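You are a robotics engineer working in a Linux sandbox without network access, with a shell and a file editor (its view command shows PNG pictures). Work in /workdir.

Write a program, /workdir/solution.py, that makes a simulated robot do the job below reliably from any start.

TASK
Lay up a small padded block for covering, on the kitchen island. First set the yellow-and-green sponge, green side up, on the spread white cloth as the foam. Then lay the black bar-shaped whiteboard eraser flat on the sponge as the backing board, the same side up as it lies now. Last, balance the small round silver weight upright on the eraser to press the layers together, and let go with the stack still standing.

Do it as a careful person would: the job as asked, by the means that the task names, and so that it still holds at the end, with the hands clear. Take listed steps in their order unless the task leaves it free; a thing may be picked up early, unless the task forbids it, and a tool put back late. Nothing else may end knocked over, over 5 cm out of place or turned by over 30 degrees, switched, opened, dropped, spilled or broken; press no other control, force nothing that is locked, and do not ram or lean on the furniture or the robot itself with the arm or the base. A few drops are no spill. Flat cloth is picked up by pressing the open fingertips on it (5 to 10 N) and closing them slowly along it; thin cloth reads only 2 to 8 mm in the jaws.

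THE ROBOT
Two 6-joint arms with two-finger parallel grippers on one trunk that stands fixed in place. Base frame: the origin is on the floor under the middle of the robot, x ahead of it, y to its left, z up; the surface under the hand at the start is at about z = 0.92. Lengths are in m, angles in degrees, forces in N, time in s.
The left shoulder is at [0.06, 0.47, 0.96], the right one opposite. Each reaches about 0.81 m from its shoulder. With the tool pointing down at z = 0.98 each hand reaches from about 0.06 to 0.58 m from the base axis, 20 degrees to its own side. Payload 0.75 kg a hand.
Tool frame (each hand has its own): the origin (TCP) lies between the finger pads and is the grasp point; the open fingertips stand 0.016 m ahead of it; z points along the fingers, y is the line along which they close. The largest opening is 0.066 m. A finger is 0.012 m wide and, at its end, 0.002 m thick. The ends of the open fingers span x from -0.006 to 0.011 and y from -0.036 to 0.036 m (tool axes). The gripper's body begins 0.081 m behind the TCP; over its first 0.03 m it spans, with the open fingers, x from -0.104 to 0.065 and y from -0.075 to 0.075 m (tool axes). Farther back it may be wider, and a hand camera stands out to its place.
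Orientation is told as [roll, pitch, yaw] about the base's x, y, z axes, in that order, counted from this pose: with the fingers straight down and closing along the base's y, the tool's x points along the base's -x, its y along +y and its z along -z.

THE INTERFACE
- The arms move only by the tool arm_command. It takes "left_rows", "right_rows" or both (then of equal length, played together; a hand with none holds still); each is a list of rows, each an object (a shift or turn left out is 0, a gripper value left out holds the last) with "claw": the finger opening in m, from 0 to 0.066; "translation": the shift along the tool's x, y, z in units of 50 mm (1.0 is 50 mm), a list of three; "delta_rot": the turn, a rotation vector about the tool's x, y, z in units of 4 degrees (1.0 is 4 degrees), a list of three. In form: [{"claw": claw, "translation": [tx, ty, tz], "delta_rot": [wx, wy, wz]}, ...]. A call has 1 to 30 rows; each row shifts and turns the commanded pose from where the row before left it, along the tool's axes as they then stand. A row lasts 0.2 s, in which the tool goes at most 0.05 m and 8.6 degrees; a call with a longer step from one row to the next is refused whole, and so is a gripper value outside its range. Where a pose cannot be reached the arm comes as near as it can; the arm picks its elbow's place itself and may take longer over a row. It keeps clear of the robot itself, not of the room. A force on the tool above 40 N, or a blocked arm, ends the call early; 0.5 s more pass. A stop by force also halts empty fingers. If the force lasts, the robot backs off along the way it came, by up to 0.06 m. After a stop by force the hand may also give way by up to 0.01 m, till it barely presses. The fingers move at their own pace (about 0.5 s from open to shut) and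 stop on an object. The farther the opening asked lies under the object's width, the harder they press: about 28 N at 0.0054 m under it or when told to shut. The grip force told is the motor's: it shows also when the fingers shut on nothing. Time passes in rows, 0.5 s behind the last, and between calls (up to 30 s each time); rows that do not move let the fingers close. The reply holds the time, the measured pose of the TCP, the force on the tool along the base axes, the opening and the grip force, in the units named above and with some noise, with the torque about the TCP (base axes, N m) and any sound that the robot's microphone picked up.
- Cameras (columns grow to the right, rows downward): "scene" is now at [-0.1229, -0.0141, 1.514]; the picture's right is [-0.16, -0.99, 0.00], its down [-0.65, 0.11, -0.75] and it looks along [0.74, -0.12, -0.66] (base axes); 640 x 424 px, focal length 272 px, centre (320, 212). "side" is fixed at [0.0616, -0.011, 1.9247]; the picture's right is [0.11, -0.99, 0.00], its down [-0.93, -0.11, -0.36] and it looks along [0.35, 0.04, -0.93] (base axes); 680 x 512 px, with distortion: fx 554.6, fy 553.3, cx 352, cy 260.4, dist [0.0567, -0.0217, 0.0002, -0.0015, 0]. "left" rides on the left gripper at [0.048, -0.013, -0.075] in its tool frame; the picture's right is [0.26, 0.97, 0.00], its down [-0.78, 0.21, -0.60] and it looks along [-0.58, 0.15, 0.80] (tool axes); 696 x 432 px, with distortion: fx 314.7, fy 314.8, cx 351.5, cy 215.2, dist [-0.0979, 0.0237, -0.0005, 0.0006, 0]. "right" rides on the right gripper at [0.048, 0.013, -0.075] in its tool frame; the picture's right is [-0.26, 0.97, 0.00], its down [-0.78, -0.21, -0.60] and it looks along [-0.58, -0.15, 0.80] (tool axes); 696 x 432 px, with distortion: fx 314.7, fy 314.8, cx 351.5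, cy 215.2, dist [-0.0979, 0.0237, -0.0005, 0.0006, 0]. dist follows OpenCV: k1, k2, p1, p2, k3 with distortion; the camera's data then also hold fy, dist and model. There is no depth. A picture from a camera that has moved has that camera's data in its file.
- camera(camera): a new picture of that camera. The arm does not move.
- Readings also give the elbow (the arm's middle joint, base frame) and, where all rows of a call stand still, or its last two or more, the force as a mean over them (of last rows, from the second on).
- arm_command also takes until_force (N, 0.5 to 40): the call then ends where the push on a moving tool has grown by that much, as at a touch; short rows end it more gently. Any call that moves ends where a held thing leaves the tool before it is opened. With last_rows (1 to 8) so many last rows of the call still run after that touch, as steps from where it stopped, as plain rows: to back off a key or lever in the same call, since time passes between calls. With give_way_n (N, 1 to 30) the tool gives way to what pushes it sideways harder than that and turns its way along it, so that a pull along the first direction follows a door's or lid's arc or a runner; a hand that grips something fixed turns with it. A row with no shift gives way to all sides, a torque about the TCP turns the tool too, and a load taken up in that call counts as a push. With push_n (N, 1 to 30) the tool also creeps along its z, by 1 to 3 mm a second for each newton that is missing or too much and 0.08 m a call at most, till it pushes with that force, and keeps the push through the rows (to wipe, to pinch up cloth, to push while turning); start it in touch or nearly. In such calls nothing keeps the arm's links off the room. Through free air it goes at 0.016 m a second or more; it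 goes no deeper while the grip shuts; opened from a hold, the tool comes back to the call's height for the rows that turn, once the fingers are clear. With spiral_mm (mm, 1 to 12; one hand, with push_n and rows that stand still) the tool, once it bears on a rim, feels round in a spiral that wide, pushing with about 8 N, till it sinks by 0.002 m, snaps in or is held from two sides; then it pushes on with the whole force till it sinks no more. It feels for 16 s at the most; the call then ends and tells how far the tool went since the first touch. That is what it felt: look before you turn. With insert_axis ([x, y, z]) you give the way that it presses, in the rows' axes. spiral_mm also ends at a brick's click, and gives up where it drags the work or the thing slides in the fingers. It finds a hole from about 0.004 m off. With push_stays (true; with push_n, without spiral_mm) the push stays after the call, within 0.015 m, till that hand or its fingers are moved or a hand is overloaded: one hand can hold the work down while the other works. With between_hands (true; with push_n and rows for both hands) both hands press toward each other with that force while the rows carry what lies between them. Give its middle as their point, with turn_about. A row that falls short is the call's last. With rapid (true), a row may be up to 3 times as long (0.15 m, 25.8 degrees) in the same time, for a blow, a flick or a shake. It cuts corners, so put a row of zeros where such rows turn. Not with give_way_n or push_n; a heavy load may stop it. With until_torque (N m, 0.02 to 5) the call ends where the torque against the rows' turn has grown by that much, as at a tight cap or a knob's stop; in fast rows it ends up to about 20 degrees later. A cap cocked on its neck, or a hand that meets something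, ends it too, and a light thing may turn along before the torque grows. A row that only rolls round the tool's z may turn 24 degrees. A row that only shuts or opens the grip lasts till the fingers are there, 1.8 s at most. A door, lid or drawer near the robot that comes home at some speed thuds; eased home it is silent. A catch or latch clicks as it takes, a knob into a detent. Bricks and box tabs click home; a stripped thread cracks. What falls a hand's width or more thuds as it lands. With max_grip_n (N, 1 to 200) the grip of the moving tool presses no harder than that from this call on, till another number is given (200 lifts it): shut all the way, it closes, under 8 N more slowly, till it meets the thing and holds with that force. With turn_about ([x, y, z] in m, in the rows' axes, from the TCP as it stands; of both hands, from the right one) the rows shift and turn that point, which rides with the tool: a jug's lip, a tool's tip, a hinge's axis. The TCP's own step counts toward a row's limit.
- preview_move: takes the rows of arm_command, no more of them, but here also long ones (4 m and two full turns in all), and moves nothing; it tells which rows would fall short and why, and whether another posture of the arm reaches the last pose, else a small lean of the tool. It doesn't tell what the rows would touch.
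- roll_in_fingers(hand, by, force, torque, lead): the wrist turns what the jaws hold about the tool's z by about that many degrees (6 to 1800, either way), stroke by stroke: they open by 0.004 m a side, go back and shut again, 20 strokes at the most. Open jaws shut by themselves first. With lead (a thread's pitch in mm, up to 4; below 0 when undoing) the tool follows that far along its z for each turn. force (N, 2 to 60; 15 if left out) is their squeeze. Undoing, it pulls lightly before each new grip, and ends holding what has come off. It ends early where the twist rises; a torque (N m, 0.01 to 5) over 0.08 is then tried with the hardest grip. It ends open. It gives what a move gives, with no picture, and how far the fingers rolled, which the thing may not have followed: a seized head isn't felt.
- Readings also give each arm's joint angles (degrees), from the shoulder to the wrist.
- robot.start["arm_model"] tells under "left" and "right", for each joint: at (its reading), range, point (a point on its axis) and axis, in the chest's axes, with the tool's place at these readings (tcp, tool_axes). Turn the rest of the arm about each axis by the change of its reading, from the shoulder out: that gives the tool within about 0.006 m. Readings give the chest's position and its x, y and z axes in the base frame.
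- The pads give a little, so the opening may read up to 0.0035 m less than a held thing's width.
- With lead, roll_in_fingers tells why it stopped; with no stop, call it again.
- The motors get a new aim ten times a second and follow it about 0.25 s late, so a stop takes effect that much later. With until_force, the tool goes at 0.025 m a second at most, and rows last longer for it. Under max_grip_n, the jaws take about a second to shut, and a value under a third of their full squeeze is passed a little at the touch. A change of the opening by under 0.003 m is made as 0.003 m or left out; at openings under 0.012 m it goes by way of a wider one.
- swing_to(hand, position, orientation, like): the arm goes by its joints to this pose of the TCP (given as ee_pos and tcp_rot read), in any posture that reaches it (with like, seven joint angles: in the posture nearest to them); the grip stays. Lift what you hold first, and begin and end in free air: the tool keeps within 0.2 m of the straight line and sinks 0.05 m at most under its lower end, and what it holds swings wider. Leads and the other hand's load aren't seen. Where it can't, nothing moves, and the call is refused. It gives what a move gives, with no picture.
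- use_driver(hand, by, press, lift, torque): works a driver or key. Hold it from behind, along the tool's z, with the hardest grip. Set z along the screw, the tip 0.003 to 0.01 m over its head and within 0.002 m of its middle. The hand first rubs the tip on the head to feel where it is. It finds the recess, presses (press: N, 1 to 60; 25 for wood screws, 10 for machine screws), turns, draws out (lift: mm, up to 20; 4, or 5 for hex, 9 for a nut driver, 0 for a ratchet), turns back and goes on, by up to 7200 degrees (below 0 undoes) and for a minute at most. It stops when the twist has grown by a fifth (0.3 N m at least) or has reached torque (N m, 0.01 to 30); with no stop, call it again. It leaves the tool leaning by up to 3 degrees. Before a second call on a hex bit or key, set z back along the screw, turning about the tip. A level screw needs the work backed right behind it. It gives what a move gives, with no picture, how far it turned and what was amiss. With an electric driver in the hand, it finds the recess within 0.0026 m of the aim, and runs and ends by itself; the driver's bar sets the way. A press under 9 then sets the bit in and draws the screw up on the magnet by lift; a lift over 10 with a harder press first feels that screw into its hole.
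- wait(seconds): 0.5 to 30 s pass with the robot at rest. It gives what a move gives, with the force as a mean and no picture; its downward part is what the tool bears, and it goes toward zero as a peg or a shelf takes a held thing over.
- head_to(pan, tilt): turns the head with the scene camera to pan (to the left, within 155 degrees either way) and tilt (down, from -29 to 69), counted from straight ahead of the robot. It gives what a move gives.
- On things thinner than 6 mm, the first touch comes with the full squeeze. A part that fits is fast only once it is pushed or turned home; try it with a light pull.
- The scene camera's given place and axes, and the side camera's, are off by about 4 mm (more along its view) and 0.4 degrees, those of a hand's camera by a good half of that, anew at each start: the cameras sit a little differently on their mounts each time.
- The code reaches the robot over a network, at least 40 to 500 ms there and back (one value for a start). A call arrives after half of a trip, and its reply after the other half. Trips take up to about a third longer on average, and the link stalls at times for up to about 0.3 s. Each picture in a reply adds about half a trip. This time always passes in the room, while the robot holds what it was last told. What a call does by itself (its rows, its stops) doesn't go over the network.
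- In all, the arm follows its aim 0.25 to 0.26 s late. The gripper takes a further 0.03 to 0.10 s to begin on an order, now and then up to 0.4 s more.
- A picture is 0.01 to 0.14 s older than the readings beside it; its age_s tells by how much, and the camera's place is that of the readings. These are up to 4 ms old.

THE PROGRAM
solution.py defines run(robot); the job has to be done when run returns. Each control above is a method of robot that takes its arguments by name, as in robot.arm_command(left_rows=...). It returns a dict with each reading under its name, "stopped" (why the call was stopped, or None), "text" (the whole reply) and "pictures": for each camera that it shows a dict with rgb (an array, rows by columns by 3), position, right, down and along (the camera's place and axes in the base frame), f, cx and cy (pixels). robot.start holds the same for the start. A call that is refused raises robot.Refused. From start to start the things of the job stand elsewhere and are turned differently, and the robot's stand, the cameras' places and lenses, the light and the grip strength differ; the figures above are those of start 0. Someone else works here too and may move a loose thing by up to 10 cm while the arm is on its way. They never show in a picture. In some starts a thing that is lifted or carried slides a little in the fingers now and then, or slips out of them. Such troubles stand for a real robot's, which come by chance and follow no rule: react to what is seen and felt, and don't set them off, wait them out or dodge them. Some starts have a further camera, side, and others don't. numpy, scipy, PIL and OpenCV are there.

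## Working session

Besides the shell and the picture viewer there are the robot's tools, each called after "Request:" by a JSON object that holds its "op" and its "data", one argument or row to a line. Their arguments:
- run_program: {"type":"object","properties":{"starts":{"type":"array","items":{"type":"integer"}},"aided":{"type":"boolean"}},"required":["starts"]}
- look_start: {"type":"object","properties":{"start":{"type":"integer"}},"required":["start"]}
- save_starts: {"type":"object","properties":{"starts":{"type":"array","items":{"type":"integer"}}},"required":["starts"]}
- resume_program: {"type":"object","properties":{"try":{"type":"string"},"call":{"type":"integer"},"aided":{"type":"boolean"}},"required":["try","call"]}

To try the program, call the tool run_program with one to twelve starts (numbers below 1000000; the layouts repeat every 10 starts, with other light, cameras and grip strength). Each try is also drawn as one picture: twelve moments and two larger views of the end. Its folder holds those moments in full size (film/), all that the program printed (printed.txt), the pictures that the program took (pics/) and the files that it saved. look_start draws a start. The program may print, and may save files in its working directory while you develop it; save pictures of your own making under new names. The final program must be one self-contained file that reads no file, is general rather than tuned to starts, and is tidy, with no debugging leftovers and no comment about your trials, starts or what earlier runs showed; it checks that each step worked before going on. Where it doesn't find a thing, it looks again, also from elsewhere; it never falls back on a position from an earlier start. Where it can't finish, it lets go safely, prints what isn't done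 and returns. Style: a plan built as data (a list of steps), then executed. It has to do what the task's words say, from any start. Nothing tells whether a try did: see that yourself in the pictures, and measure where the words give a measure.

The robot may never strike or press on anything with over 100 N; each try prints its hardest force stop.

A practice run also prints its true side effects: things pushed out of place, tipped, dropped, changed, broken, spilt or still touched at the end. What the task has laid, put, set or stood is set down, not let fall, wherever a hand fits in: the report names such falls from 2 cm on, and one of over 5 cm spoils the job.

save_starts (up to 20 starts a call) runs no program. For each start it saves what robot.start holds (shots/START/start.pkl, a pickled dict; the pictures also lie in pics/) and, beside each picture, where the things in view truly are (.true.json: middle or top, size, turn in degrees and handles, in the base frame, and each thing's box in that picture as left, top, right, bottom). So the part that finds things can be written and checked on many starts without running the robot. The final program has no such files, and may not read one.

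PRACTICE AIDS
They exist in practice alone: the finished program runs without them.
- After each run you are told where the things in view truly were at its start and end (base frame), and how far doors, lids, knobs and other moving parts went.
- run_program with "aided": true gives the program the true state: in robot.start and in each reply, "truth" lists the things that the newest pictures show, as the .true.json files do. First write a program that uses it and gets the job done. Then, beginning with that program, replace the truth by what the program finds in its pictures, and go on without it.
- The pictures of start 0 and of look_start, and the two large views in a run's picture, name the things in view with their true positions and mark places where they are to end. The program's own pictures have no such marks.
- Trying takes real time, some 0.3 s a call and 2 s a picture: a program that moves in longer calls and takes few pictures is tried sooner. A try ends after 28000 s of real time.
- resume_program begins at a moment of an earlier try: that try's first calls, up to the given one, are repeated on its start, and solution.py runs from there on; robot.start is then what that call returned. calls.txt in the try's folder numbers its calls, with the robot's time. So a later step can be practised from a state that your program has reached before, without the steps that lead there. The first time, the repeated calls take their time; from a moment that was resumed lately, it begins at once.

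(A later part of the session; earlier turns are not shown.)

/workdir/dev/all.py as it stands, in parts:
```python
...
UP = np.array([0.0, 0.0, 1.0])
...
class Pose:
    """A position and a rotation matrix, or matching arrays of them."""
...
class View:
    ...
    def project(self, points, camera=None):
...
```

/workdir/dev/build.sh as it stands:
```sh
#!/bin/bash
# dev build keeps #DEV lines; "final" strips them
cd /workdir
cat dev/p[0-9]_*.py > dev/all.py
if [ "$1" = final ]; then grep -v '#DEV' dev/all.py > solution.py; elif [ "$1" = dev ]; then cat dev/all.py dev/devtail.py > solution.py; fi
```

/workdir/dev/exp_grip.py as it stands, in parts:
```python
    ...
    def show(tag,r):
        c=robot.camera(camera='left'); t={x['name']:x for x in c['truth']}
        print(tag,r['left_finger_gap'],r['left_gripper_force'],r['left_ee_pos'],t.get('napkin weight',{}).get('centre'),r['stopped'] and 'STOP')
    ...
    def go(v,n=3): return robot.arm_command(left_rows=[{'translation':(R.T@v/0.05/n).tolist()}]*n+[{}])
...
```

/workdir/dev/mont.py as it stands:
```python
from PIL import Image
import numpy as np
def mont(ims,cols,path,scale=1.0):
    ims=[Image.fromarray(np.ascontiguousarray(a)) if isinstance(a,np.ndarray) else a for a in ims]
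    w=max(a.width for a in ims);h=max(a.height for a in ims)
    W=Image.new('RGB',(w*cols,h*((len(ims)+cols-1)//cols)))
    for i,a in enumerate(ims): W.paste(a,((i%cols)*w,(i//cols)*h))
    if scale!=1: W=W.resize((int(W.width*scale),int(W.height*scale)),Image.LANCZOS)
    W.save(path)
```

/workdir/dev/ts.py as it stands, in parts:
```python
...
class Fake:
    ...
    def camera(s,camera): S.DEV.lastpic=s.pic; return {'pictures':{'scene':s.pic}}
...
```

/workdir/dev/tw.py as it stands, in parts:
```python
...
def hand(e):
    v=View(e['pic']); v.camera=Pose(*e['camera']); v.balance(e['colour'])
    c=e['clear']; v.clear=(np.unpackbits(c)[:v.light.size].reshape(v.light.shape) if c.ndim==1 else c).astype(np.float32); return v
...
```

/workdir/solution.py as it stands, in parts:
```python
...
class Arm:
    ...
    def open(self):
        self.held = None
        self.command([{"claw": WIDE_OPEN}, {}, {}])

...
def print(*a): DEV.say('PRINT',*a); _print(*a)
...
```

```bash
cd /workdir && cat dev/exp_grip.py; cat dev/wg.py; cat dev/tw.py; cat dev/tw2.py; ls runs | tail -30; cat start0/pics/000_scene.json | head -50
```

```text
import numpy as np, pickle
from scipy.spatial.transform import Rotation
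VAR=%s
def run(robot):
    def show(tag,r):
        c=robot.camera(camera='left'); t={x['name']:x for x in c['truth']}
        print(tag,r['left_finger_gap'],r['left_gripper_force'],r['left_ee_pos'],t.get('napkin weight',{}).get('centre'),r['stopped'] and 'STOP')
    r=robot.wait(seconds=0.5); R=Rotation.from_euler('xyz',r['left_tcp_rot'],degrees=True).as_matrix()@np.diag([-1,1,-1.])
    fwd=R[:,2]*[1,1,0]; fwd/=np.linalg.norm(fwd)
    def go(v,n=3): return robot.arm_command(left_rows=[{'translation':(R.T@v/0.05/n).tolist()}]*n+[{}])
    f,d,forces=VAR
    show('moved',go(fwd*f+[0,0,-d]))
    for N in forces: show(N,robot.arm_command(left_rows=[{'claw':0.0},{},{}],max_grip_n=N))
    show('lift',go(np.array([0,0,0.03]),5))
import pickle,glob,sys,numpy as np
np.set_printoptions(precision=1,suppress=True)
for run in sorted(sum([glob.glob('/workdir/runs/'+g) for g in sys.argv[1:]],[])):
    log=pickle.load(open(run+'/log.pkl','rb'))
    for a,b in zip(log,log[1:]):
        if b.get('held')=='weight' and not a.get('held') and 'tool' in a:
            out=[]
            for e in (a,b):
                p,R=e['tool']; f=R[:,2]*[1,1,0]; f/=np.linalg.norm(f); d=np.array(e['truth']['napkin weight']['centre'])-p
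                out.append(np.array([d@f,d[2]])*1000)
            print(run[-10:],a['n'],'tilt',round(np.degrees(np.arccos(-R[2,2]))),'toolz',round(a['tool'][0][2]*1000-920,1),'shift in grip fwd,z',out[1]-out[0],'gap',b['gap'])
import sys,glob,pickle,numpy as np; sys.path.insert(0,'/workdir'); sys.path.insert(0,'/workdir/dev')
import solution as S
from solution import *
from mont import mont
print=S._print
def hand(e):
    v=View(e['pic']); v.camera=Pose(*e['camera']); v.balance(e['colour'])
    c=e['clear']; v.clear=(np.unpackbits(c)[:v.light.size].reshape(v.light.shape) if c.ndim==1 else c).astype(np.float32); return v
def cases(globs):
    for run in sorted(sum([glob.glob('/workdir/runs/'+g) for g in globs],[])):
        log=pickle.load(open(run+'/log.pkl','rb'))
        for e in log:
            if e['side']=='head' or 'weight' not in e['things'] or 'napkin weight' not in e['truth']: continue
            p=Pose(*e['things']['weight'])
            if distance(p.pos,np.array(e['truth']['napkin weight']['centre']))>0.025: continue
            if np.linalg.norm(p.pos-e['tool'][0])>0.12: continue
            yield run[-10:],e,p
if __name__=='__main__':
    W=Weight(); ims=[]; rows=[]
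    for run,e,p in cases(sys.argv[1:]):
        if e['held'] or p.pos[2]>0.93: continue
        v=hand(e); q=W.fit(v,p); 
        rim=W.outline(v,W.lastpose)[0]; px=v.project(W.lastpose.apply(rim.mean(0)+0.6*(rim-rim.mean(0))))
        g=np.median(pick_pixels(v.green,px)); rows.append((run,e['n'],W.last,round(float(g),3),np.round(e['colour'][1],3)))
        if W.last[0]<0.85:
            u=v.project(p.pos+0.015*UP).astype(int); sl=np.s_[max(u[1]-70,0):u[1]+70,max(u[0]-80,0):u[0]+80]
            a=e['pic']['rgb'][sl]; b=np.dstack([(W.likeness(v)[sl]*255).astype(np.uint8)]*3)
            c=np.dstack([np.clip(128-v.green[sl]*1500,0,255).astype(np.uint8)]*3)
            ims.append(np.hstack([a,b,c]))
    for r in rows:
        if r[2][0]<0.85: print(*r)
    print(len(rows),np.percentile([r[3] for r in rows],[0,10,50,90,100])*1000)
    mont(ims[:21],3,'/workdir/pics/m0.png',1.0)
from tw import *
import collections
data=[(run,e,p,hand(e)) for run,e,p in cases(['020_*','021_*']) if not e['held'] and p.pos[2]<0.93]
rng=np.random.default_rng(0)
class V(Weight):
    least_support=least_fill=-1; lo,hi,sig,far=-0.005,-0.045,0,False
    def likeness(s,view,floor=TOP): return ramp(blur(view.green,s.sig) if s.sig else view.green,s.lo,s.hi)
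    def outline(s,view,pose,count=72):
        pts,al=super().outline(view,pose,count)
        if s.far and count==72 and not s.infill:
            eye=pose.inverse().apply(view.camera.pos); d=-eye[:2]/np.linalg.norm(eye[:2]); k=pts[:,:2]@d>-0.006
            return pts[k],al[k]
        return pts,al
    infill=False
    def fill(s,*a):
        s.infill=True; r=super().fill(*a); s.infill=False; return r
def test(**k):
    W=V(); W.__dict__.update(k); groups=collections.defaultdict(list); sup=[]; fills=[]; false=[]
    for run,e,p,v in data:
        t=np.array(e['truth']['napkin weight']['centre'])
        q=W.fit(v,p.shifted(np.append(rng.normal(0,.003,2),0)))
        groups[(run,e['side'],tuple(t.round(2)))].append((q.pos-t)[:2]*1000); sup.append(W.last[0]); fills.append(W.last[1])
        for a in (0,2,4):
            g=p.shifted([.05*np.cos(a),.05*np.sin(a),0])
            vv=v.without([T().hull(Pose(*e['things'][T.name])) for T in (Cloth,Sponge,Eraser)])
            W.fit(vv,g)
            if W.last[2]>0.3 and distance(W.lastpose.pos,p.pos)>0.02: false.append(W.last[:2])
    dev=np.concatenate([np.linalg.norm(np.array(g)-np.median(g,0),axis=1) for g in groups.values() if len(g)>2])
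    false=np.array(false); 
    print(k,'dev',np.percentile(dev,[50,90,100]),'sup',np.percentile(sup,[0,10,50])*100,'fill',np.percentile(fills,[0,10])*100,'false sup',np.sort(false[false[:,1]>0.3,0])[-3:]*100)
test(); test(lo=-0.002,hi=-0.032,sig=1.0); test(lo=0,hi=-0.03,sig=1.3); test(far=True); test(lo=-0.002,hi=-0.032,sig=1.0,far=True)
014_start9
015_start7
016_start7
017_start0
017_start3
017_start7
017_start9
018_start0
018_start3
018_start7
018_start9
019_start0
019_start7
020_start5
020_start7
020_start9
021_start0
021_start1
021_start2
021_start3
021_start4
021_start9
022_start2
022_start3
022_start5
022_start6
022_start8
022_start9
023_start5
024_start5
{"position": [-0.1229, -0.0141, 1.514], "right": [-0.1647, -0.9863, 0.0], "down": [-0.6476, 0.1082, -0.7542], "along": [0.7439, -0.1243, -0.6566], "f": 272.1, "cx": 320.0, "cy": 212.0, "age_s": 0.067}
```

```bash
cd /workdir && grep -n -A32 '^#33 ' runs/022_start5/dev.txt | head -80; python dev/wg.py 'runs/02[12]*'
```

```text
105:#33 left reg (117, 117) err [ 1.8 -3.9  1.2] [-1.6 -1.2  3. ] bend 101 gap 0.0385
106-   held weight (0.67, 0.61, 1.0) [ 5.   0.4 -0.5] [ 0.3  2.8 -0. ]
107-STOPPED stopped in row 8 (left hand): the held thing left the tool; the commanded pose is now the measured one
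108-PRINT Looking again: the weight has slipped out of the fingers
109-#34 head 0
110-   confirm cloth (0.69, 0.83, 0.49) [536.6 118.  919.9] 7 dt [ 5.6 -1. ] 
111-   confirm sponge (0.74, 0.93, 0.12) [527.3 118.  924.9] -40 dt [0.3 2. ] 
112-   confirm eraser (1.0, 0.96, 1.0) [529.5 116.  955.5] -37 dt [1.5 0. ] 
113-   search weight (0.85, 0.65) [435.  172.  924.9] 0 dt [-8. -4.] 0.69
114-LEG weight stack left cost 0.51 yaw/roll/tilt [ -8.   0. -25.] -> [ -1.8   0.  -25. ] to [527.9 114.8 981.4]
115-#35 left reg (192, 195) err [ 1.2 -3.6  1. ] [-1.5 -1.   3. ] bend 89 gap 0.066
116-   confirm weight (0.68, 0.81, 1.0) [439.9 176.  924.8] -45 dt [-3.1  0. ] 
117-#36 left reg (117, 119) err [ 0.9 -3.5  1.4] [-1.6 -1.   3. ] bend 89 gap 0.066
118-   confirm weight (0.75, 0.75, 1.0) [439.4 175.8 924.6] -45 dt [-3.6 -0.2] 
119-   miss [1.8 2.1 2.2] 0.9
120-#37 left reg (59, 60) err [ 1.  -3.7  1.1] [-1.5 -1.   3. ] bend 90 gap 0.066
121-   confirm weight (0.76, 0.59, 0.9) [441.7 175.2 924.8] -45 dt [-1.3 -0.8] 
122-   miss [-3.5 -1.4 -2.1] 0.7
123-#38 left reg (58, 60) err [ 1.  -3.5  1.1] [-1.6 -1.   3. ] bend 89 gap 0.066
124-   confirm weight (0.66, 0.56, 1.0) [439.2 177.1 925. ] -45 dt [-3.8  1.1] 
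125-   miss [ 4.8  0.4 -0.3] 0.3
126-#39 left reg (61, 63) err [ 1.1 -3.7  1.4] [-1.6 -1.   3. ] bend 90 gap 0.066
127-   confirm weight (0.7, 0.61, 0.96) [441.  175.8 924.9] -45 dt [-2.  -0.2] 
128-   miss [-2.3 -0.2  1.3] 0.5
129-STOPPED stopped in row 3 (left hand): the held thing left the tool; the commanded pose is now the measured one
130-PRINT Looking again: the left arm was stopped: stopped in row 3 (left hand): the held thing left the tool; the commanded pose is now the measured one
131-#40 head 0
132-   confirm cloth (0.71, 0.88, 0.42) [536.5 119.1 919.9] 6 dt [5.5 0.1] 
133-   confirm sponge (0.74, 0.93, 0.11) [527.  118.2 924.9] -39 dt [0.  2.2] 
134-   confirm eraser (1.0, 0.96, 1.0) [529.2 116.3 955.5] -38 dt [1.2 0.3] 
135-   confirm weight (0.0, 1.0) None dt None 
136-   search weight (0.71, 1.0) [447.  148.  924.9] 0 dt [-17.  -1.] 0.62
137-LEG weight stack left cost 0.83 yaw/roll/tilt [-24.3   0.  -25. ] -> [ -1.8   0.  -25. ] to [527.9 114.8 981.4]
```

```bash
cd /workdir && python dev/wg.py '02[012]*'; python - <<'E'
import pickle
log=pickle.load(open('runs/022_start5/log.pkl','rb'))
for n in (1,30,36,39,42):
    e=[x for x in log if x['n']==n][0]
    print(n,e['truth'].get('napkin weight'),e['truth'].get('dish cloth'))
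E
sed 's/VAR=%s/VAR=(0.003,0.003,[8,16,28])/' dev/exp_grip.py > solution.py
```

```text
020_start5 33 tilt 25 toolz 19.3 shift in grip fwd,z [0.2 2. ] gap 0.0385
020_start7 24 tilt 5 toolz 21.3 shift in grip fwd,z [-0.4  2.5] gap 0.0388
020_start7 33 tilt 35 toolz 20.8 shift in grip fwd,z [ 0.1 -0.3] gap 0.0384
021_start0 25 tilt 34 toolz 21.0 shift in grip fwd,z [0.5 0.9] gap 0.0385
021_start0 35 tilt 24 toolz 19.4 shift in grip fwd,z [-0.8 -0. ] gap 0.0389
021_start1 36 tilt 30 toolz 20.5 shift in grip fwd,z [-0.8  0.7] gap 0.0385
021_start3 37 tilt 20 toolz 19.2 shift in grip fwd,z [ 0.5 -0.4] gap 0.0386
021_start3 47 tilt 30 toolz 20.4 shift in grip fwd,z [ 0.2 -0.4] gap 0.0386
021_start4 29 tilt 40 toolz 19.9 shift in grip fwd,z [-0.4 -0.1] gap 0.0386
021_start4 44 tilt 29 toolz 20.9 shift in grip fwd,z [-2.9  0.6] gap 0.0386
021_start9 24 tilt 24 toolz 20.4 shift in grip fwd,z [0.5 2.4] gap 0.0386
022_start2 23 tilt 49 toolz 17.6 shift in grip fwd,z [-0.4  0.6] gap 0.0389
022_start2 32 tilt 30 toolz 20.5 shift in grip fwd,z [-1.2 -3.1] gap 0.0374
022_start3 31 tilt 19 toolz 20.3 shift in grip fwd,z [ 0.1 -0.3] gap 0.0386
022_start3 40 tilt 24 toolz 19.6 shift in grip fwd,z [-0.2 -0.3] gap 0.0386
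022_start5 32 tilt 25 toolz 20.0 shift in grip fwd,z [0.1 1.5] gap 0.0385
022_start6 24 tilt 39 toolz 18.7 shift in grip fwd,z [-2.7 -0.2] gap 0.0387
022_start6 33 tilt 30 toolz 19.7 shift in grip fwd,z [-1.3 -0.4] gap 0.0387
022_start8 25 tilt 20 toolz 20.8 shift in grip fwd,z [-1.9 -0.3] gap 0.0387
022_start8 34 tilt 30 toolz 19.9 shift in grip fwd,z [-1.   0.6] gap 0.0386
022_start9 23 tilt 30 toolz 19.5 shift in grip fwd,z [-2.1 -0.2] gap 0.0386
1 {'name': 'napkin weight', 'centre': [0.373, 0.166, 0.933], 'size': [0.04, 0.04, 0.027], 'yaw': -56.0, 'tilt': 0, 'foot_top_z': [0.92, 0.947]} {'name': 'dish cloth', 'centre': [0.523, 0.118, 0.923], 'corners': [[0.629, 0.032, 0.923], [0.607, 0.228, 0.923], [0.41, 0.207, 0.924], [0.431, 0.011, 0.923]], 'top_z': 0.925, 'own_corners': [[0.41, 0.207, 0.924], [0.431, 0.011, 0.923], [0.629, 0.032, 0.923], [0.607, 0.228, 0.923]], 'lies_open': 1.0}
30 {'name': 'napkin weight', 'centre': [0.373, 0.166, 0.933], 'size': [0.04, 0.04, 0.027], 'yaw': -56.0, 'tilt': 0, 'foot_top_z': [0.92, 0.947]} {'name': 'dish cloth', 'centre': [0.531, 0.118, 0.923], 'corners': [[0.639, 0.035, 0.923], [0.613, 0.23, 0.923], [0.416, 0.205, 0.924], [0.442, 0.009, 0.923]], 'top_z': 0.925, 'own_corners': [[0.416, 0.205, 0.924], [0.442, 0.009, 0.923], [0.639, 0.035, 0.923], [0.613, 0.23, 0.923]], 'lies_open': 1.0}
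36 {'name': 'napkin weight', 'centre': [0.443, 0.176, 0.938], 'size': [0.04, 0.04, 0.027], 'yaw': -75.0, 'tilt': 1, 'foot_top_z': [0.924, 0.952]} {'name': 'dish cloth', 'centre': [0.531, 0.119, 0.923], 'corners': [[0.639, 0.034, 0.923], [0.613, 0.23, 0.923], [0.418, 0.207, 0.925], [0.441, 0.012, 0.924]], 'top_z': 0.926, 'own_corners': [[0.418, 0.207, 0.925], [0.441, 0.012, 0.924], [0.639, 0.034, 0.923], [0.613, 0.23, 0.923]], 'lies_open': 1.0}
39 {'name': 'napkin weight', 'centre': [0.443, 0.176, 0.938], 'size': [0.04, 0.04, 0.027], 'yaw': -75.0, 'tilt': 1, 'foot_top_z': [0.924, 0.952]} {'name': 'dish cloth', 'centre': [0.531, 0.119, 0.923], 'corners': [[0.639, 0.034, 0.923], [0.613, 0.23, 0.923], [0.418, 0.207, 0.925], [0.441, 0.012, 0.924]], 'top_z': 0.926, 'own_corners': [[0.418, 0.207, 0.925], [0.441, 0.012, 0.924], [0.639, 0.034, 0.923], [0.613, 0.23, 0.923]], 'lies_open': 1.0}
42 {'name': 'napkin weight', 'centre': [0.464, 0.149, 0.938], 'size': [0.04, 0.04, 0.027], 'yaw': -84.0, 'tilt': 0, 'foot_top_z': [0.924, 0.951]} {'name': 'dish cloth', 'centre': [0.531, 0.119, 0.923], 'corners': [[0.639, 0.034, 0.923], [0.613, 0.23, 0.923], [0.418, 0.207, 0.924], [0.441, 0.012, 0.924]], 'top_z': 0.925, 'own_corners': [[0.418, 0.207, 0.924], [0.441, 0.012, 0.924], [0.639, 0.034, 0.923], [0.613, 0.23, 0.923]], 'lies_open': 1.0}
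```

Request:
{"op": "resume_program", "data": {
  "try": "022_start5",
  "call": 86,
  "aided": true
}}

```text
start 5: the program ran to its end; ended at 165 s after 11 calls; force stops 0; side effects: none; picture: runs/025_start5/film.png
truly, at the start (base frame, m): sponge middle [0.486, -0.102, 0.936]; dish cloth middle [0.523, 0.118, 0.923], its own corners [[0.41, 0.207, 0.924], [0.431, 0.011, 0.923], [0.629, 0.032, 0.923], [0.607, 0.228, 0.923]], 100% lying open; whiteboard eraser middle [0.334, -0.087, 0.933], turned -107.0 degrees; napkin weight middle [0.373, 0.166, 0.933], turned -56.0 degrees; butcher block board middle [0.402, -0.445, 0.932], turned -90.0 degrees; squeezed lime wedge middle [0.442, -0.44, 0.952], turned 10.0 degrees; squeezed lime wedge middle [0.472, -0.38, 0.952], turned -40.0 degrees; squeezed lime wedge middle [0.442, -0.32, 0.952], turned -90.0 degrees
truly, at the end (base frame, m): sponge middle [0.527, 0.116, 0.941]; dish cloth middle [0.531, 0.119, 0.923], its own corners [[0.418, 0.207, 0.925], [0.441, 0.012, 0.924], [0.639, 0.034, 0.923], [0.613, 0.23, 0.923]], 100% lying open; whiteboard eraser middle [0.528, 0.116, 0.97], turned -39.0 degrees; napkin weight middle [0.448, 0.168, 0.938], turned -82.0 degrees; butcher block board middle [0.402, -0.445, 0.932], turned -90.0 degrees; squeezed lime wedge middle [0.442, -0.44, 0.952], turned 10.0 degrees; squeezed lime wedge middle [0.472, -0.38, 0.952], turned -40.0 degrees; squeezed lime wedge middle [0.442, -0.32, 0.952], turned -90.0 degrees
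moved 0.066 0.0 [0.4395, 0.1813, 0.9459] [0.443, 0.176, 0.938] None
8 0.038 6.8 [0.4396, 0.1809, 0.9465] [0.443, 0.175, 0.937] None
16 0.0356 14.3 [0.4398, 0.1803, 0.9472] [0.444, 0.173, 0.937] None
28 0.0343 21.4 [0.44, 0.1804, 0.9489] [0.445, 0.172, 0.937] None
lift 0.0 25.6 [0.4379, 0.1804, 0.9653] [0.448, 0.168, 0.938] STOP
```

```bash
cd /workdir && sed 's/VAR=%s/VAR=(0.002,0.008,[8,16,28])/; s/r\[.left_ee_pos.\],/r["left_ee_pos"],r["left_wrist_force"],/; s/^    f,d,forces=VAR/    f,d,forces=VAR; show("start",r)/' dev/exp_grip.py > solution.py
```

```text
(no output)
```

Request:
{"op": "resume_program", "data": {
  "try": "022_start5",
  "call": 86,
  "aided": true
}}

```text
start 5: the program ran to its end; ended at 164 s after 12 calls; force stops 0; side effects: napkin weight is still touched; picture: runs/026_start5/film.png
truly, at the start (base frame, m): sponge middle [0.486, -0.102, 0.936]; dish cloth middle [0.523, 0.118, 0.923], its own corners [[0.41, 0.207, 0.924], [0.431, 0.011, 0.923], [0.629, 0.032, 0.923], [0.607, 0.228, 0.923]], 100% lying open; whiteboard eraser middle [0.334, -0.087, 0.933], turned -107.0 degrees; napkin weight middle [0.373, 0.166, 0.933], turned -56.0 degrees; butcher block board middle [0.402, -0.445, 0.932], turned -90.0 degrees; squeezed lime wedge middle [0.442, -0.44, 0.952], turned 10.0 degrees; squeezed lime wedge middle [0.472, -0.38, 0.952], turned -40.0 degrees; squeezed lime wedge middle [0.442, -0.32, 0.952], turned -90.0 degrees
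truly, at the end (base frame, m): sponge middle [0.527, 0.116, 0.941]; dish cloth middle [0.531, 0.119, 0.923], its own corners [[0.418, 0.207, 0.924], [0.441, 0.012, 0.924], [0.639, 0.034, 0.923], [0.613, 0.23, 0.923]], 100% lying open; whiteboard eraser middle [0.528, 0.116, 0.97], turned -39.0 degrees; napkin weight middle [0.44, 0.177, 0.955], turned -75.0 degrees; butcher block board middle [0.402, -0.445, 0.932], turned -90.0 degrees; squeezed lime wedge middle [0.442, -0.44, 0.952], turned 10.0 degrees; squeezed lime wedge middle [0.472, -0.38, 0.952], turned -40.0 degrees; squeezed lime wedge middle [0.442, -0.32, 0.952], turned -90.0 degrees
start 0.066 0.0 [0.4388, 0.182, 0.9451] [13.5, -9.0, 0.6] [0.443, 0.176, 0.938] None
moved 0.066 0.0 [0.4402, 0.1812, 0.9446] [8.5, -5.8, 3.2] [0.443, 0.176, 0.938] None
8 0.039 8.3 [0.4397, 0.1811, 0.9433] [1.6, -1.3, -0.7] [0.443, 0.175, 0.938] None
16 0.039 15.4 [0.4396, 0.181, 0.9433] [1.4, -0.3, -0.5] [0.442, 0.175, 0.938] None
28 0.0385 25.2 [0.4395, 0.1808, 0.9435] [-2.7, 1.3, 0.1] [0.442, 0.175, 0.938] None
lift 0.0385 25.7 [0.4377, 0.1826, 0.9604] [0.2, -0.3, -10.7] [0.44, 0.177, 0.955] None
```

```bash
cd /workdir && dev/build.sh dev && cat dev/sh.py && cat dev/mont.py && python - <<'E'
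import sys; sys.path.insert(0,'dev')
from tw import *
ims=[]
for run,ns in (('022_start2',(20,21,22,23,24,32)),('021_start4',(28,29,30)),('022_start5',(37,39,41))):
    log=pickle.load(open('runs/'+run+'/log.pkl','rb'))
    for e in log:
        if e['n'] in ns and e['side']!='head':
            v=hand(e); p=Pose(*e['things']['weight']); u=v.project(p.pos+0.013*UP).astype(int)
            im=np.pad(e['pic']['rgb'],((100,100),(100,100),(0,0)))[u[1]+100-70:u[1]+170,u[0]+100-90:u[0]+190]
            d=p.pos-v.camera.pos; print(run,e['n'],np.degrees(np.arctan2(-d[2],np.hypot(*d[:2]))).round())
            ims.append(im)
mont(ims,4,'/workdir/pics/m0.png',2.0)
E
```

```text
import sys,glob,pickle,cv2,numpy as np; sys.path.insert(0,'/workdir/dev')
from mont import mont
run=sorted(glob.glob(f'/workdir/runs/*{sys.argv[1]}'))[-1]; log=pickle.load(open(run+'/log.pkl','rb'))
idx=eval(sys.argv[2]); cols=int(sys.argv[3]) if len(sys.argv)>3 else 4; sc=float(sys.argv[4]) if len(sys.argv)>4 else 0.55
ims=[]
for i in idx:
    if i>len(log): continue
    e=log[i-1 if i>0 else i]; a=e['pic']['rgb'].copy()
    for uv,ok in e['marks']:
        for u in uv: cv2.circle(a,(int(round(u[0])),int(round(u[1]))),1 if e['side']!='head' else 0,(255,0,0) if ok else (255,0,255),-1)
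    cv2.putText(a,str(e['n']),(5,30),0,1,(255,255,0),2); ims.append(a)
mont(ims,cols,'/workdir/pics/m0.png',sc)
from PIL import Image
import numpy as np
def mont(ims,cols,path,scale=1.0):
    ims=[Image.fromarray(np.ascontiguousarray(a)) if isinstance(a,np.ndarray) else a for a in ims]
    w=max(a.width for a in ims);h=max(a.height for a in ims)
    W=Image.new('RGB',(w*cols,h*((len(ims)+cols-1)//cols)))
    for i,a in enumerate(ims): W.paste(a,((i%cols)*w,(i//cols)*h))
    if scale!=1: W=W.resize((int(W.width*scale),int(W.height*scale)),Image.LANCZOS)
    W.save(path)
022_start2 21 36.0
022_start2 22 30.0
022_start2 23 18.0
022_start2 24 18.0
022_start2 32 36.0
021_start4 28 36.0
021_start4 29 27.0
021_start4 30 27.0
022_start5 37 39.0
022_start5 39 40.0
022_start5 41 49.0
```

View /workdir/pics/m0.png

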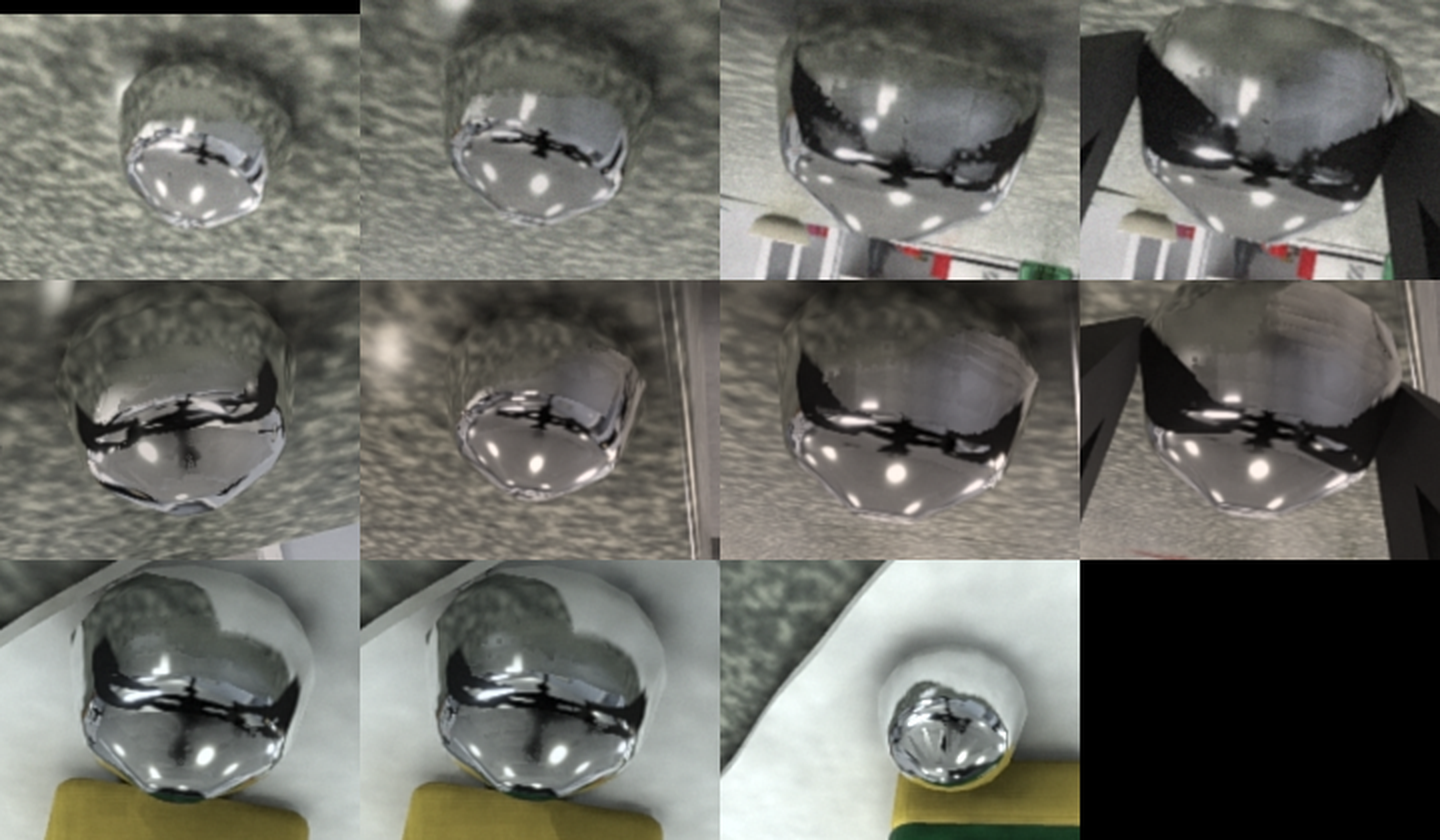

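```bash
cd /workdir && cat runs/023_start5/printed.txt runs/024_start5/printed.txt; sed 's/VAR=%s/VAR=(0.0,0.0,[8])/' dev/exp_grip.py > solution.py; cat >> solution.py <<'E'
    show('lift',go(np.array([0,0,0.02]),5))
    show('wait',robot.wait(seconds=3))
    show('side',go(np.array([-0.08,0.04,0.0]),4))
    show('side',go(np.array([0.08,-0.04,0.0]),4))
    for N in (12,16,22,28): show(N,robot.arm_command(left_rows=[{'claw':0.0},{},{}],max_grip_n=N))
E
```

```text
start 0.066 0.0 [0.4388, 0.1821, 0.9451] [0.443, 0.176, 0.938] None
0.05 0.0499 0.1 [0.4388, 0.182, 0.9451] [0.443, 0.176, 0.938] None
0.044 0.0439 0.1 [0.4387, 0.182, 0.9451] [0.443, 0.176, 0.938] None
0.04 0.04 0.0 [0.4386, 0.1819, 0.9451] [0.443, 0.176, 0.938] None
0.036 0.0377 5.4 [0.4388, 0.1819, 0.946] [0.443, 0.175, 0.937] None
0.0 0.0 11.1 [0.4384, 0.1818, 0.9546] [0.472, 0.143, 0.938] stopped in row 3 (left hand): the held thing left the tool; the commanded pose is now the measured one
moved 0.066 0.1 [0.4386, 0.1821, 0.9452] [0.443, 0.176, 0.938] None
8 0.038 5.9 [0.4383, 0.1818, 0.9458] [0.443, 0.175, 0.937] None
12 0.0359 9.4 [0.4379, 0.1817, 0.9469] [0.443, 0.174, 0.937] None
16 0.0343 14.7 [0.4379, 0.1818, 0.9483] [0.443, 0.173, 0.937] None
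22 0.033 17.5 [0.4379, 0.1816, 0.9499] [0.444, 0.172, 0.937] None
lift 0.0 26.1 [0.4362, 0.1821, 0.9651] [0.448, 0.169, 0.938] STOP
```

Request:
{"op": "resume_program", "data": {
  "try": "022_start5",
  "call": 86,
  "aided": true
}}

```text
start 5: the program ran to its end; ended at 176 s after 23 calls; force stops 0; side effects: none; picture: runs/027_start5/film.png
truly, at the start (base frame, m): sponge middle [0.486, -0.102, 0.936]; dish cloth middle [0.523, 0.118, 0.923], its own corners [[0.41, 0.207, 0.924], [0.431, 0.011, 0.923], [0.629, 0.032, 0.923], [0.607, 0.228, 0.923]], 100% lying open; whiteboard eraser middle [0.334, -0.087, 0.933], turned -107.0 degrees; napkin weight middle [0.373, 0.166, 0.933], turned -56.0 degrees; butcher block board middle [0.402, -0.445, 0.932], turned -90.0 degrees; squeezed lime wedge middle [0.442, -0.44, 0.952], turned 10.0 degrees; squeezed lime wedge middle [0.472, -0.38, 0.952], turned -40.0 degrees; squeezed lime wedge middle [0.442, -0.32, 0.952], turned -90.0 degrees
truly, at the end (base frame, m): sponge middle [0.527, 0.116, 0.941]; dish cloth middle [0.531, 0.119, 0.923], its own corners [[0.418, 0.207, 0.925], [0.441, 0.012, 0.924], [0.639, 0.034, 0.923], [0.613, 0.23, 0.923]], 100% lying open; whiteboard eraser middle [0.528, 0.116, 0.97], turned -39.0 degrees; napkin weight middle [0.443, 0.173, 0.938], turned -79.0 degrees; butcher block board middle [0.402, -0.445, 0.932], turned -90.0 degrees; squeezed lime wedge middle [0.442, -0.44, 0.952], turned 10.0 degrees; squeezed lime wedge middle [0.472, -0.38, 0.952], turned -40.0 degrees; squeezed lime wedge middle [0.442, -0.32, 0.952], turned -90.0 degrees
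moved 0.066 0.1 [0.4386, 0.1821, 0.9452] [0.443, 0.176, 0.938] None
8 0.038 5.9 [0.4383, 0.1818, 0.9458] [0.443, 0.175, 0.937] None
lift 0.0146 0.0 [0.4365, 0.1821, 0.9637] [0.441, 0.174, 0.937] STOP
lift 0.0 0.0 [0.4355, 0.1822, 0.9714] [0.443, 0.173, 0.938] None
wait 0.0 0.0 [0.4357, 0.1819, 0.9728] [0.443, 0.173, 0.938] None
side 0.0 0.1 [0.3584, 0.2228, 0.9795] [0.443, 0.173, 0.938] None
side 0.0 0.0 [0.4347, 0.1835, 0.9862] [0.443, 0.173, 0.938] None
12 0.0 0.0 [0.4349, 0.1833, 0.9866] [0.443, 0.173, 0.938] None
16 0.0 0.1 [0.435, 0.1834, 0.9869] [0.443, 0.173, 0.938] None
22 0.0 0.0 [0.4352, 0.1834, 0.987] [0.443, 0.173, 0.938] None
28 0.0 0.1 [0.4353, 0.1833, 0.9871] [0.443, 0.173, 0.938] None
```

```bash
cd /workdir && for r in runs/021_start{0,1,3,4,9} runs/022_start{2,3,5,6,8,9}; do echo $r; grep -B1 'held weight' $r/dev.txt | grep -v '^--' | paste - - | sed -E 's/reg.*gap/gap/' | cut -c1-130; grep PRINT $r/dev.txt | head -4; done
```

```text
runs/021_start0
#26 left gap 0.0385	   held weight (0.74, 0.87, 1.0) [ 6.8  0.7 -1.3] [ 0.3 14.4 -0. ]
#27 left gap 0.0382	   held weight (0.79, 0.9, 1.0) [ 7.3  0.8 -2.3] [ 0.1 13.5 -0. ]
#28 left gap 0.0382	   held weight (0.78, 0.89, 1.0) [ 7.9  1.  -2.4] [ 0.1 13.4 -0. ]
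#29 left gap 0.0382	   held weight (0.83, 0.8, 1.0) [ 3.8 -0.1  0.2] [ -0.4 -17.5   0. ]
#36 right gap 0.0389	   held weight (0.67, 0.63, 1.0) None
#37 right gap 0.0389	   held weight (0.64, 0.62, 1.0) None
#38 right gap 0.0389	   held weight (0.73, 0.61, 1.0) [ 2.2 -0.4 -1.6] [0.  5.8 0. ]
#39 right gap 0.0385	   held weight (0.63, 0.62, 1.0) None
PRINT Done: the stack stands, and the hands are clear.
runs/021_start1
#37 left gap 0.0385	   held weight (0.64, 0.7, 1.0) None
#38 left gap 0.0385	   held weight (0.57, 0.68, 1.0) None
#39 left gap 0.0385	   held weight (0.56, 0.68, 1.0) None
#40 left gap 0.0385	   held weight (0.53, 0.67, 1.0) None
PRINT Done: the stack stands, and the hands are clear.
runs/021_start3
#38 left gap 0.0386	   held weight (0.71, 0.45, 1.0) [ 1.6 -0.4  1.2] [-0.1 -9.4 -0. ]
#39 left gap 0.0386	   held weight (0.59, 0.47, 0.98) None
#40 left gap 0.0386	   held weight (0.74, 0.49, 0.99) [3.2 0.6 0.3] [-0.3 -9.5 -0. ]
#41 left gap 0.0386	   held weight (0.8, 0.65, 1.0) [ 3.9  0.1 -0.5] [ 0.1 -6.5 -0. ]
#48 right gap 0.0386	   held weight (0.58, 0.7, 1.0) None
#49 right gap 0.0386	   held weight (0.65, 0.68, 1.0) None
#50 right gap 0.0386	   held weight (0.66, 0.69, 1.0) None
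#51 right gap 0.0386	   held weight (0.63, 0.69, 1.0) None
PRINT Looking again: the sponge is not where it was
PRINT Done: the stack stands, and the hands are clear.
runs/021_start4
#30 left gap 0.0386	   held weight (0.68, 0.83, 1.0) None
#31 left gap 0.0384	   held weight (0.76, 0.85, 1.0) [ 7.4  0.4 -1.2] [0.3 7.7 0. ]
#32 left gap 0.0384	   held weight (0.75, 0.82, 1.0) [ 8.1  0.6 -1.4] [0.  7.1 0. ]
#33 left gap 0.0384	   held weight (0.72, 0.81, 1.0) [ 7.2  0.2 -1. ] [0.2 7.4 0. ]
#34 left gap 0.0384	   held weight (0.46, 0.56, 0.99) None
#45 right gap 0.0386	   held weight (0.65, 0.71, 1.0) None
#46 right gap 0.0386	   held weight (0.64, 0.65, 1.0) None
#47 right gap 0.0386	   held weight (0.61, 0.65, 1.0) None
#48 right gap 0.0386	   held weight (0.68, 0.84, 1.0) None
PRINT Looking again: the sponge is not where it was
PRINT Looking again: the weight has slipped out of the fingers
PRINT Done: the stack stands, and the hands are clear.
runs/021_start9
#25 left gap 0.0386	   held weight (0.76, 0.59, 0.99) [ 0.3 -0.4  3.1] [  0.1 -11.4  -0. ]
#26 left gap 0.0386	   held weight (0.69, 0.63, 1.0) None
#27 left gap 0.0386	   held weight (0.72, 0.6, 1.0) [ 3.  -0.   0.4] [0.5 5.5 0. ]
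#28 left gap 0.0386	   held weight (0.77, 0.58, 0.99) [-0.4 -0.6  3.3] [  0.1 -13.1  -0. ]
PRINT Done: the stack stands, and the hands are clear.
runs/022_start2
#24 left gap 0.0389	   held weight (0.85, 0.82, 1.0) [10.5  0.4  1. ] [0.1 9.7 0. ]
#25 left gap 0.0389	   held weight (0.74, 0.51, 1.0) [7.5 1.  1.1] [-0.2  7.   0. ]
#26 left gap 0.0389	   held weight (0.44, 0.32, 1.0) None
#33 right gap 0.0374	   held weight (0.83, 0.87, 1.0) [ 8.1 -1.1 -6.1] [-0.2 14.5 -0. ]
#34 right gap 0.0374	   held weight (0.72, 0.86, 1.0) [ 6.4 -1.1 -6.3] [-0.1 21.9 -0. ]
#35 right gap 0.0374	   held weight (0.62, 0.86, 1.0) None
#36 right gap 0.0374	   held weight (0.74, 0.85, 1.0) [ 5.6 -1.1 -6. ] [-0.1 21.2 -0. ]
#37 right gap 0.0374	   held weight (0.62, 0.86, 1.0) None
PRINT Done: the stack stands, and the hands are clear.
runs/022_start3
#32 left gap 0.0386	   held weight (0.67, 0.43, 1.0) None
#33 left gap 0.0386	   held weight (0.82, 0.59, 0.98) [-2.6 -0.5  3.4] [ 0.1 -9.  -0. ]
#34 left gap 0.0386	   held weight (0.91, 0.97, 0.99) [ 0.2 -0.1  0.3] [ 0.2 -3.9 -0. ]
#41 right gap 0.0386	   held weight (0.65, 0.47, 1.0) [0.1 1.1 0.2] [-0.1 -6.8 -0. ]
#42 right gap 0.0386	   held weight (0.63, 0.55, 1.0) None
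#43 right gap 0.0386	   held weight (0.6, 0.57, 1.0) None
#44 right gap 0.0386	   held weight (0.56, 0.56, 1.0) None
#45 right gap 0.0386	   held weight (0.62, 0.56, 1.0) None
#46 right gap 0.0386	   held weight (0.6, 0.56, 1.0) None
PRINT Looking again: the sponge is not where it was
PRINT Done: the stack stands, and the hands are clear.
runs/022_start5
#33 left gap 0.0385	   held weight (0.67, 0.61, 1.0) [ 5.   0.4 -0.5] [ 0.3  2.8 -0. ]
PRINT Looking again: the weight has slipped out of the fingers
PRINT Looking again: the left arm was stopped: stopped in row 3 (left hand): the held thing left the tool; the commanded pose is now the measured one
PRINT Looking again: the weight does not show clearly from the hand
PRINT Looking again: the weight is nowhere to be seen
runs/022_start6
#25 left gap 0.0387	   held weight (0.68, 0.84, 1.0) [ 9.6 -0.5 -0.6] [-0.2  1.3 -0. ]
#26 left gap 0.0387	   held weight (0.82, 0.88, 1.0) [ 2.4  0.3 -1.6] [-0.  14.3  0. ]
#27 left gap 0.0387	   held weight (0.52, 0.71, 1.0) None
#34 right gap 0.0387	   held weight (0.5, 0.74, 1.0) None
#35 right gap 0.0387	   held weight (0.67, 0.64, 1.0) [-0.1  0.  -0.4] [-0.2  7.2  0. ]
#36 right gap 0.0387	   held weight (0.67, 0.63, 1.0) [-0.4  0.1 -0.5] [-0.1  8.  -0. ]
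#37 right gap 0.0387	   held weight (0.66, 0.65, 1.0) [ 3.7  0.2 -2.1] [0.1 5.6 0. ]
PRINT Done: the stack stands, and the hands are clear.
runs/022_start8
#26 left gap 0.0387	   held weight (0.63, 0.46, 1.0) None
#27 left gap 0.0387	   held weight (0.72, 0.58, 0.98) [-2.4 -0.1  2.3] [ 0.1 -9.8 -0. ]
#28 left gap 0.0387	   held weight (0.98, 0.94, 1.0) [-0.4  0.1 -0.7] [-0.1 -3.8 -0. ]
#35 right gap 0.0386	   held weight (0.67, 0.74, 1.0) [ 8.4  0.4 -3.5] [-0.1  2.2  0. ]
#36 right gap 0.0386	   held weight (0.68, 0.69, 1.0) [ 2.2 -0.  -0.4] [-0.1  2.7  0. ]
#37 right gap 0.0386	   held weight (0.61, 0.69, 1.0) None
#38 right gap 0.0386	   held weight (0.68, 0.7, 1.0) [ 2.9 -0.3 -0.8] [-0.1  3.3  0. ]
PRINT Done: the stack stands, and the hands are clear.
runs/022_start9
#24 left gap 0.0386	   held weight (0.78, 0.87, 1.0) [ 6.2  0.9 -3.4] [-0.3 12.5  0. ]
#25 left gap 0.0386	   held weight (0.71, 0.83, 1.0) [ 9.1  0.3 -3.1] [0.2 8.  0. ]
#26 left gap 0.0386	   held weight (0.71, 0.83, 1.0) [ 9.6  0.2 -3.3] [0.3 8.3 0. ]
#27 left gap 0.0386	   held weight (0.72, 0.82, 1.0) [10.6  0.1 -3.5] [0.2 7.  0. ]
#28 left gap 0.0386	   held weight (0.69, 0.82, 1.0) [11.2  0.3 -3.7] [0.  6.8 0. ]
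PRINT Done: the stack stands, and the hands are clear.
```

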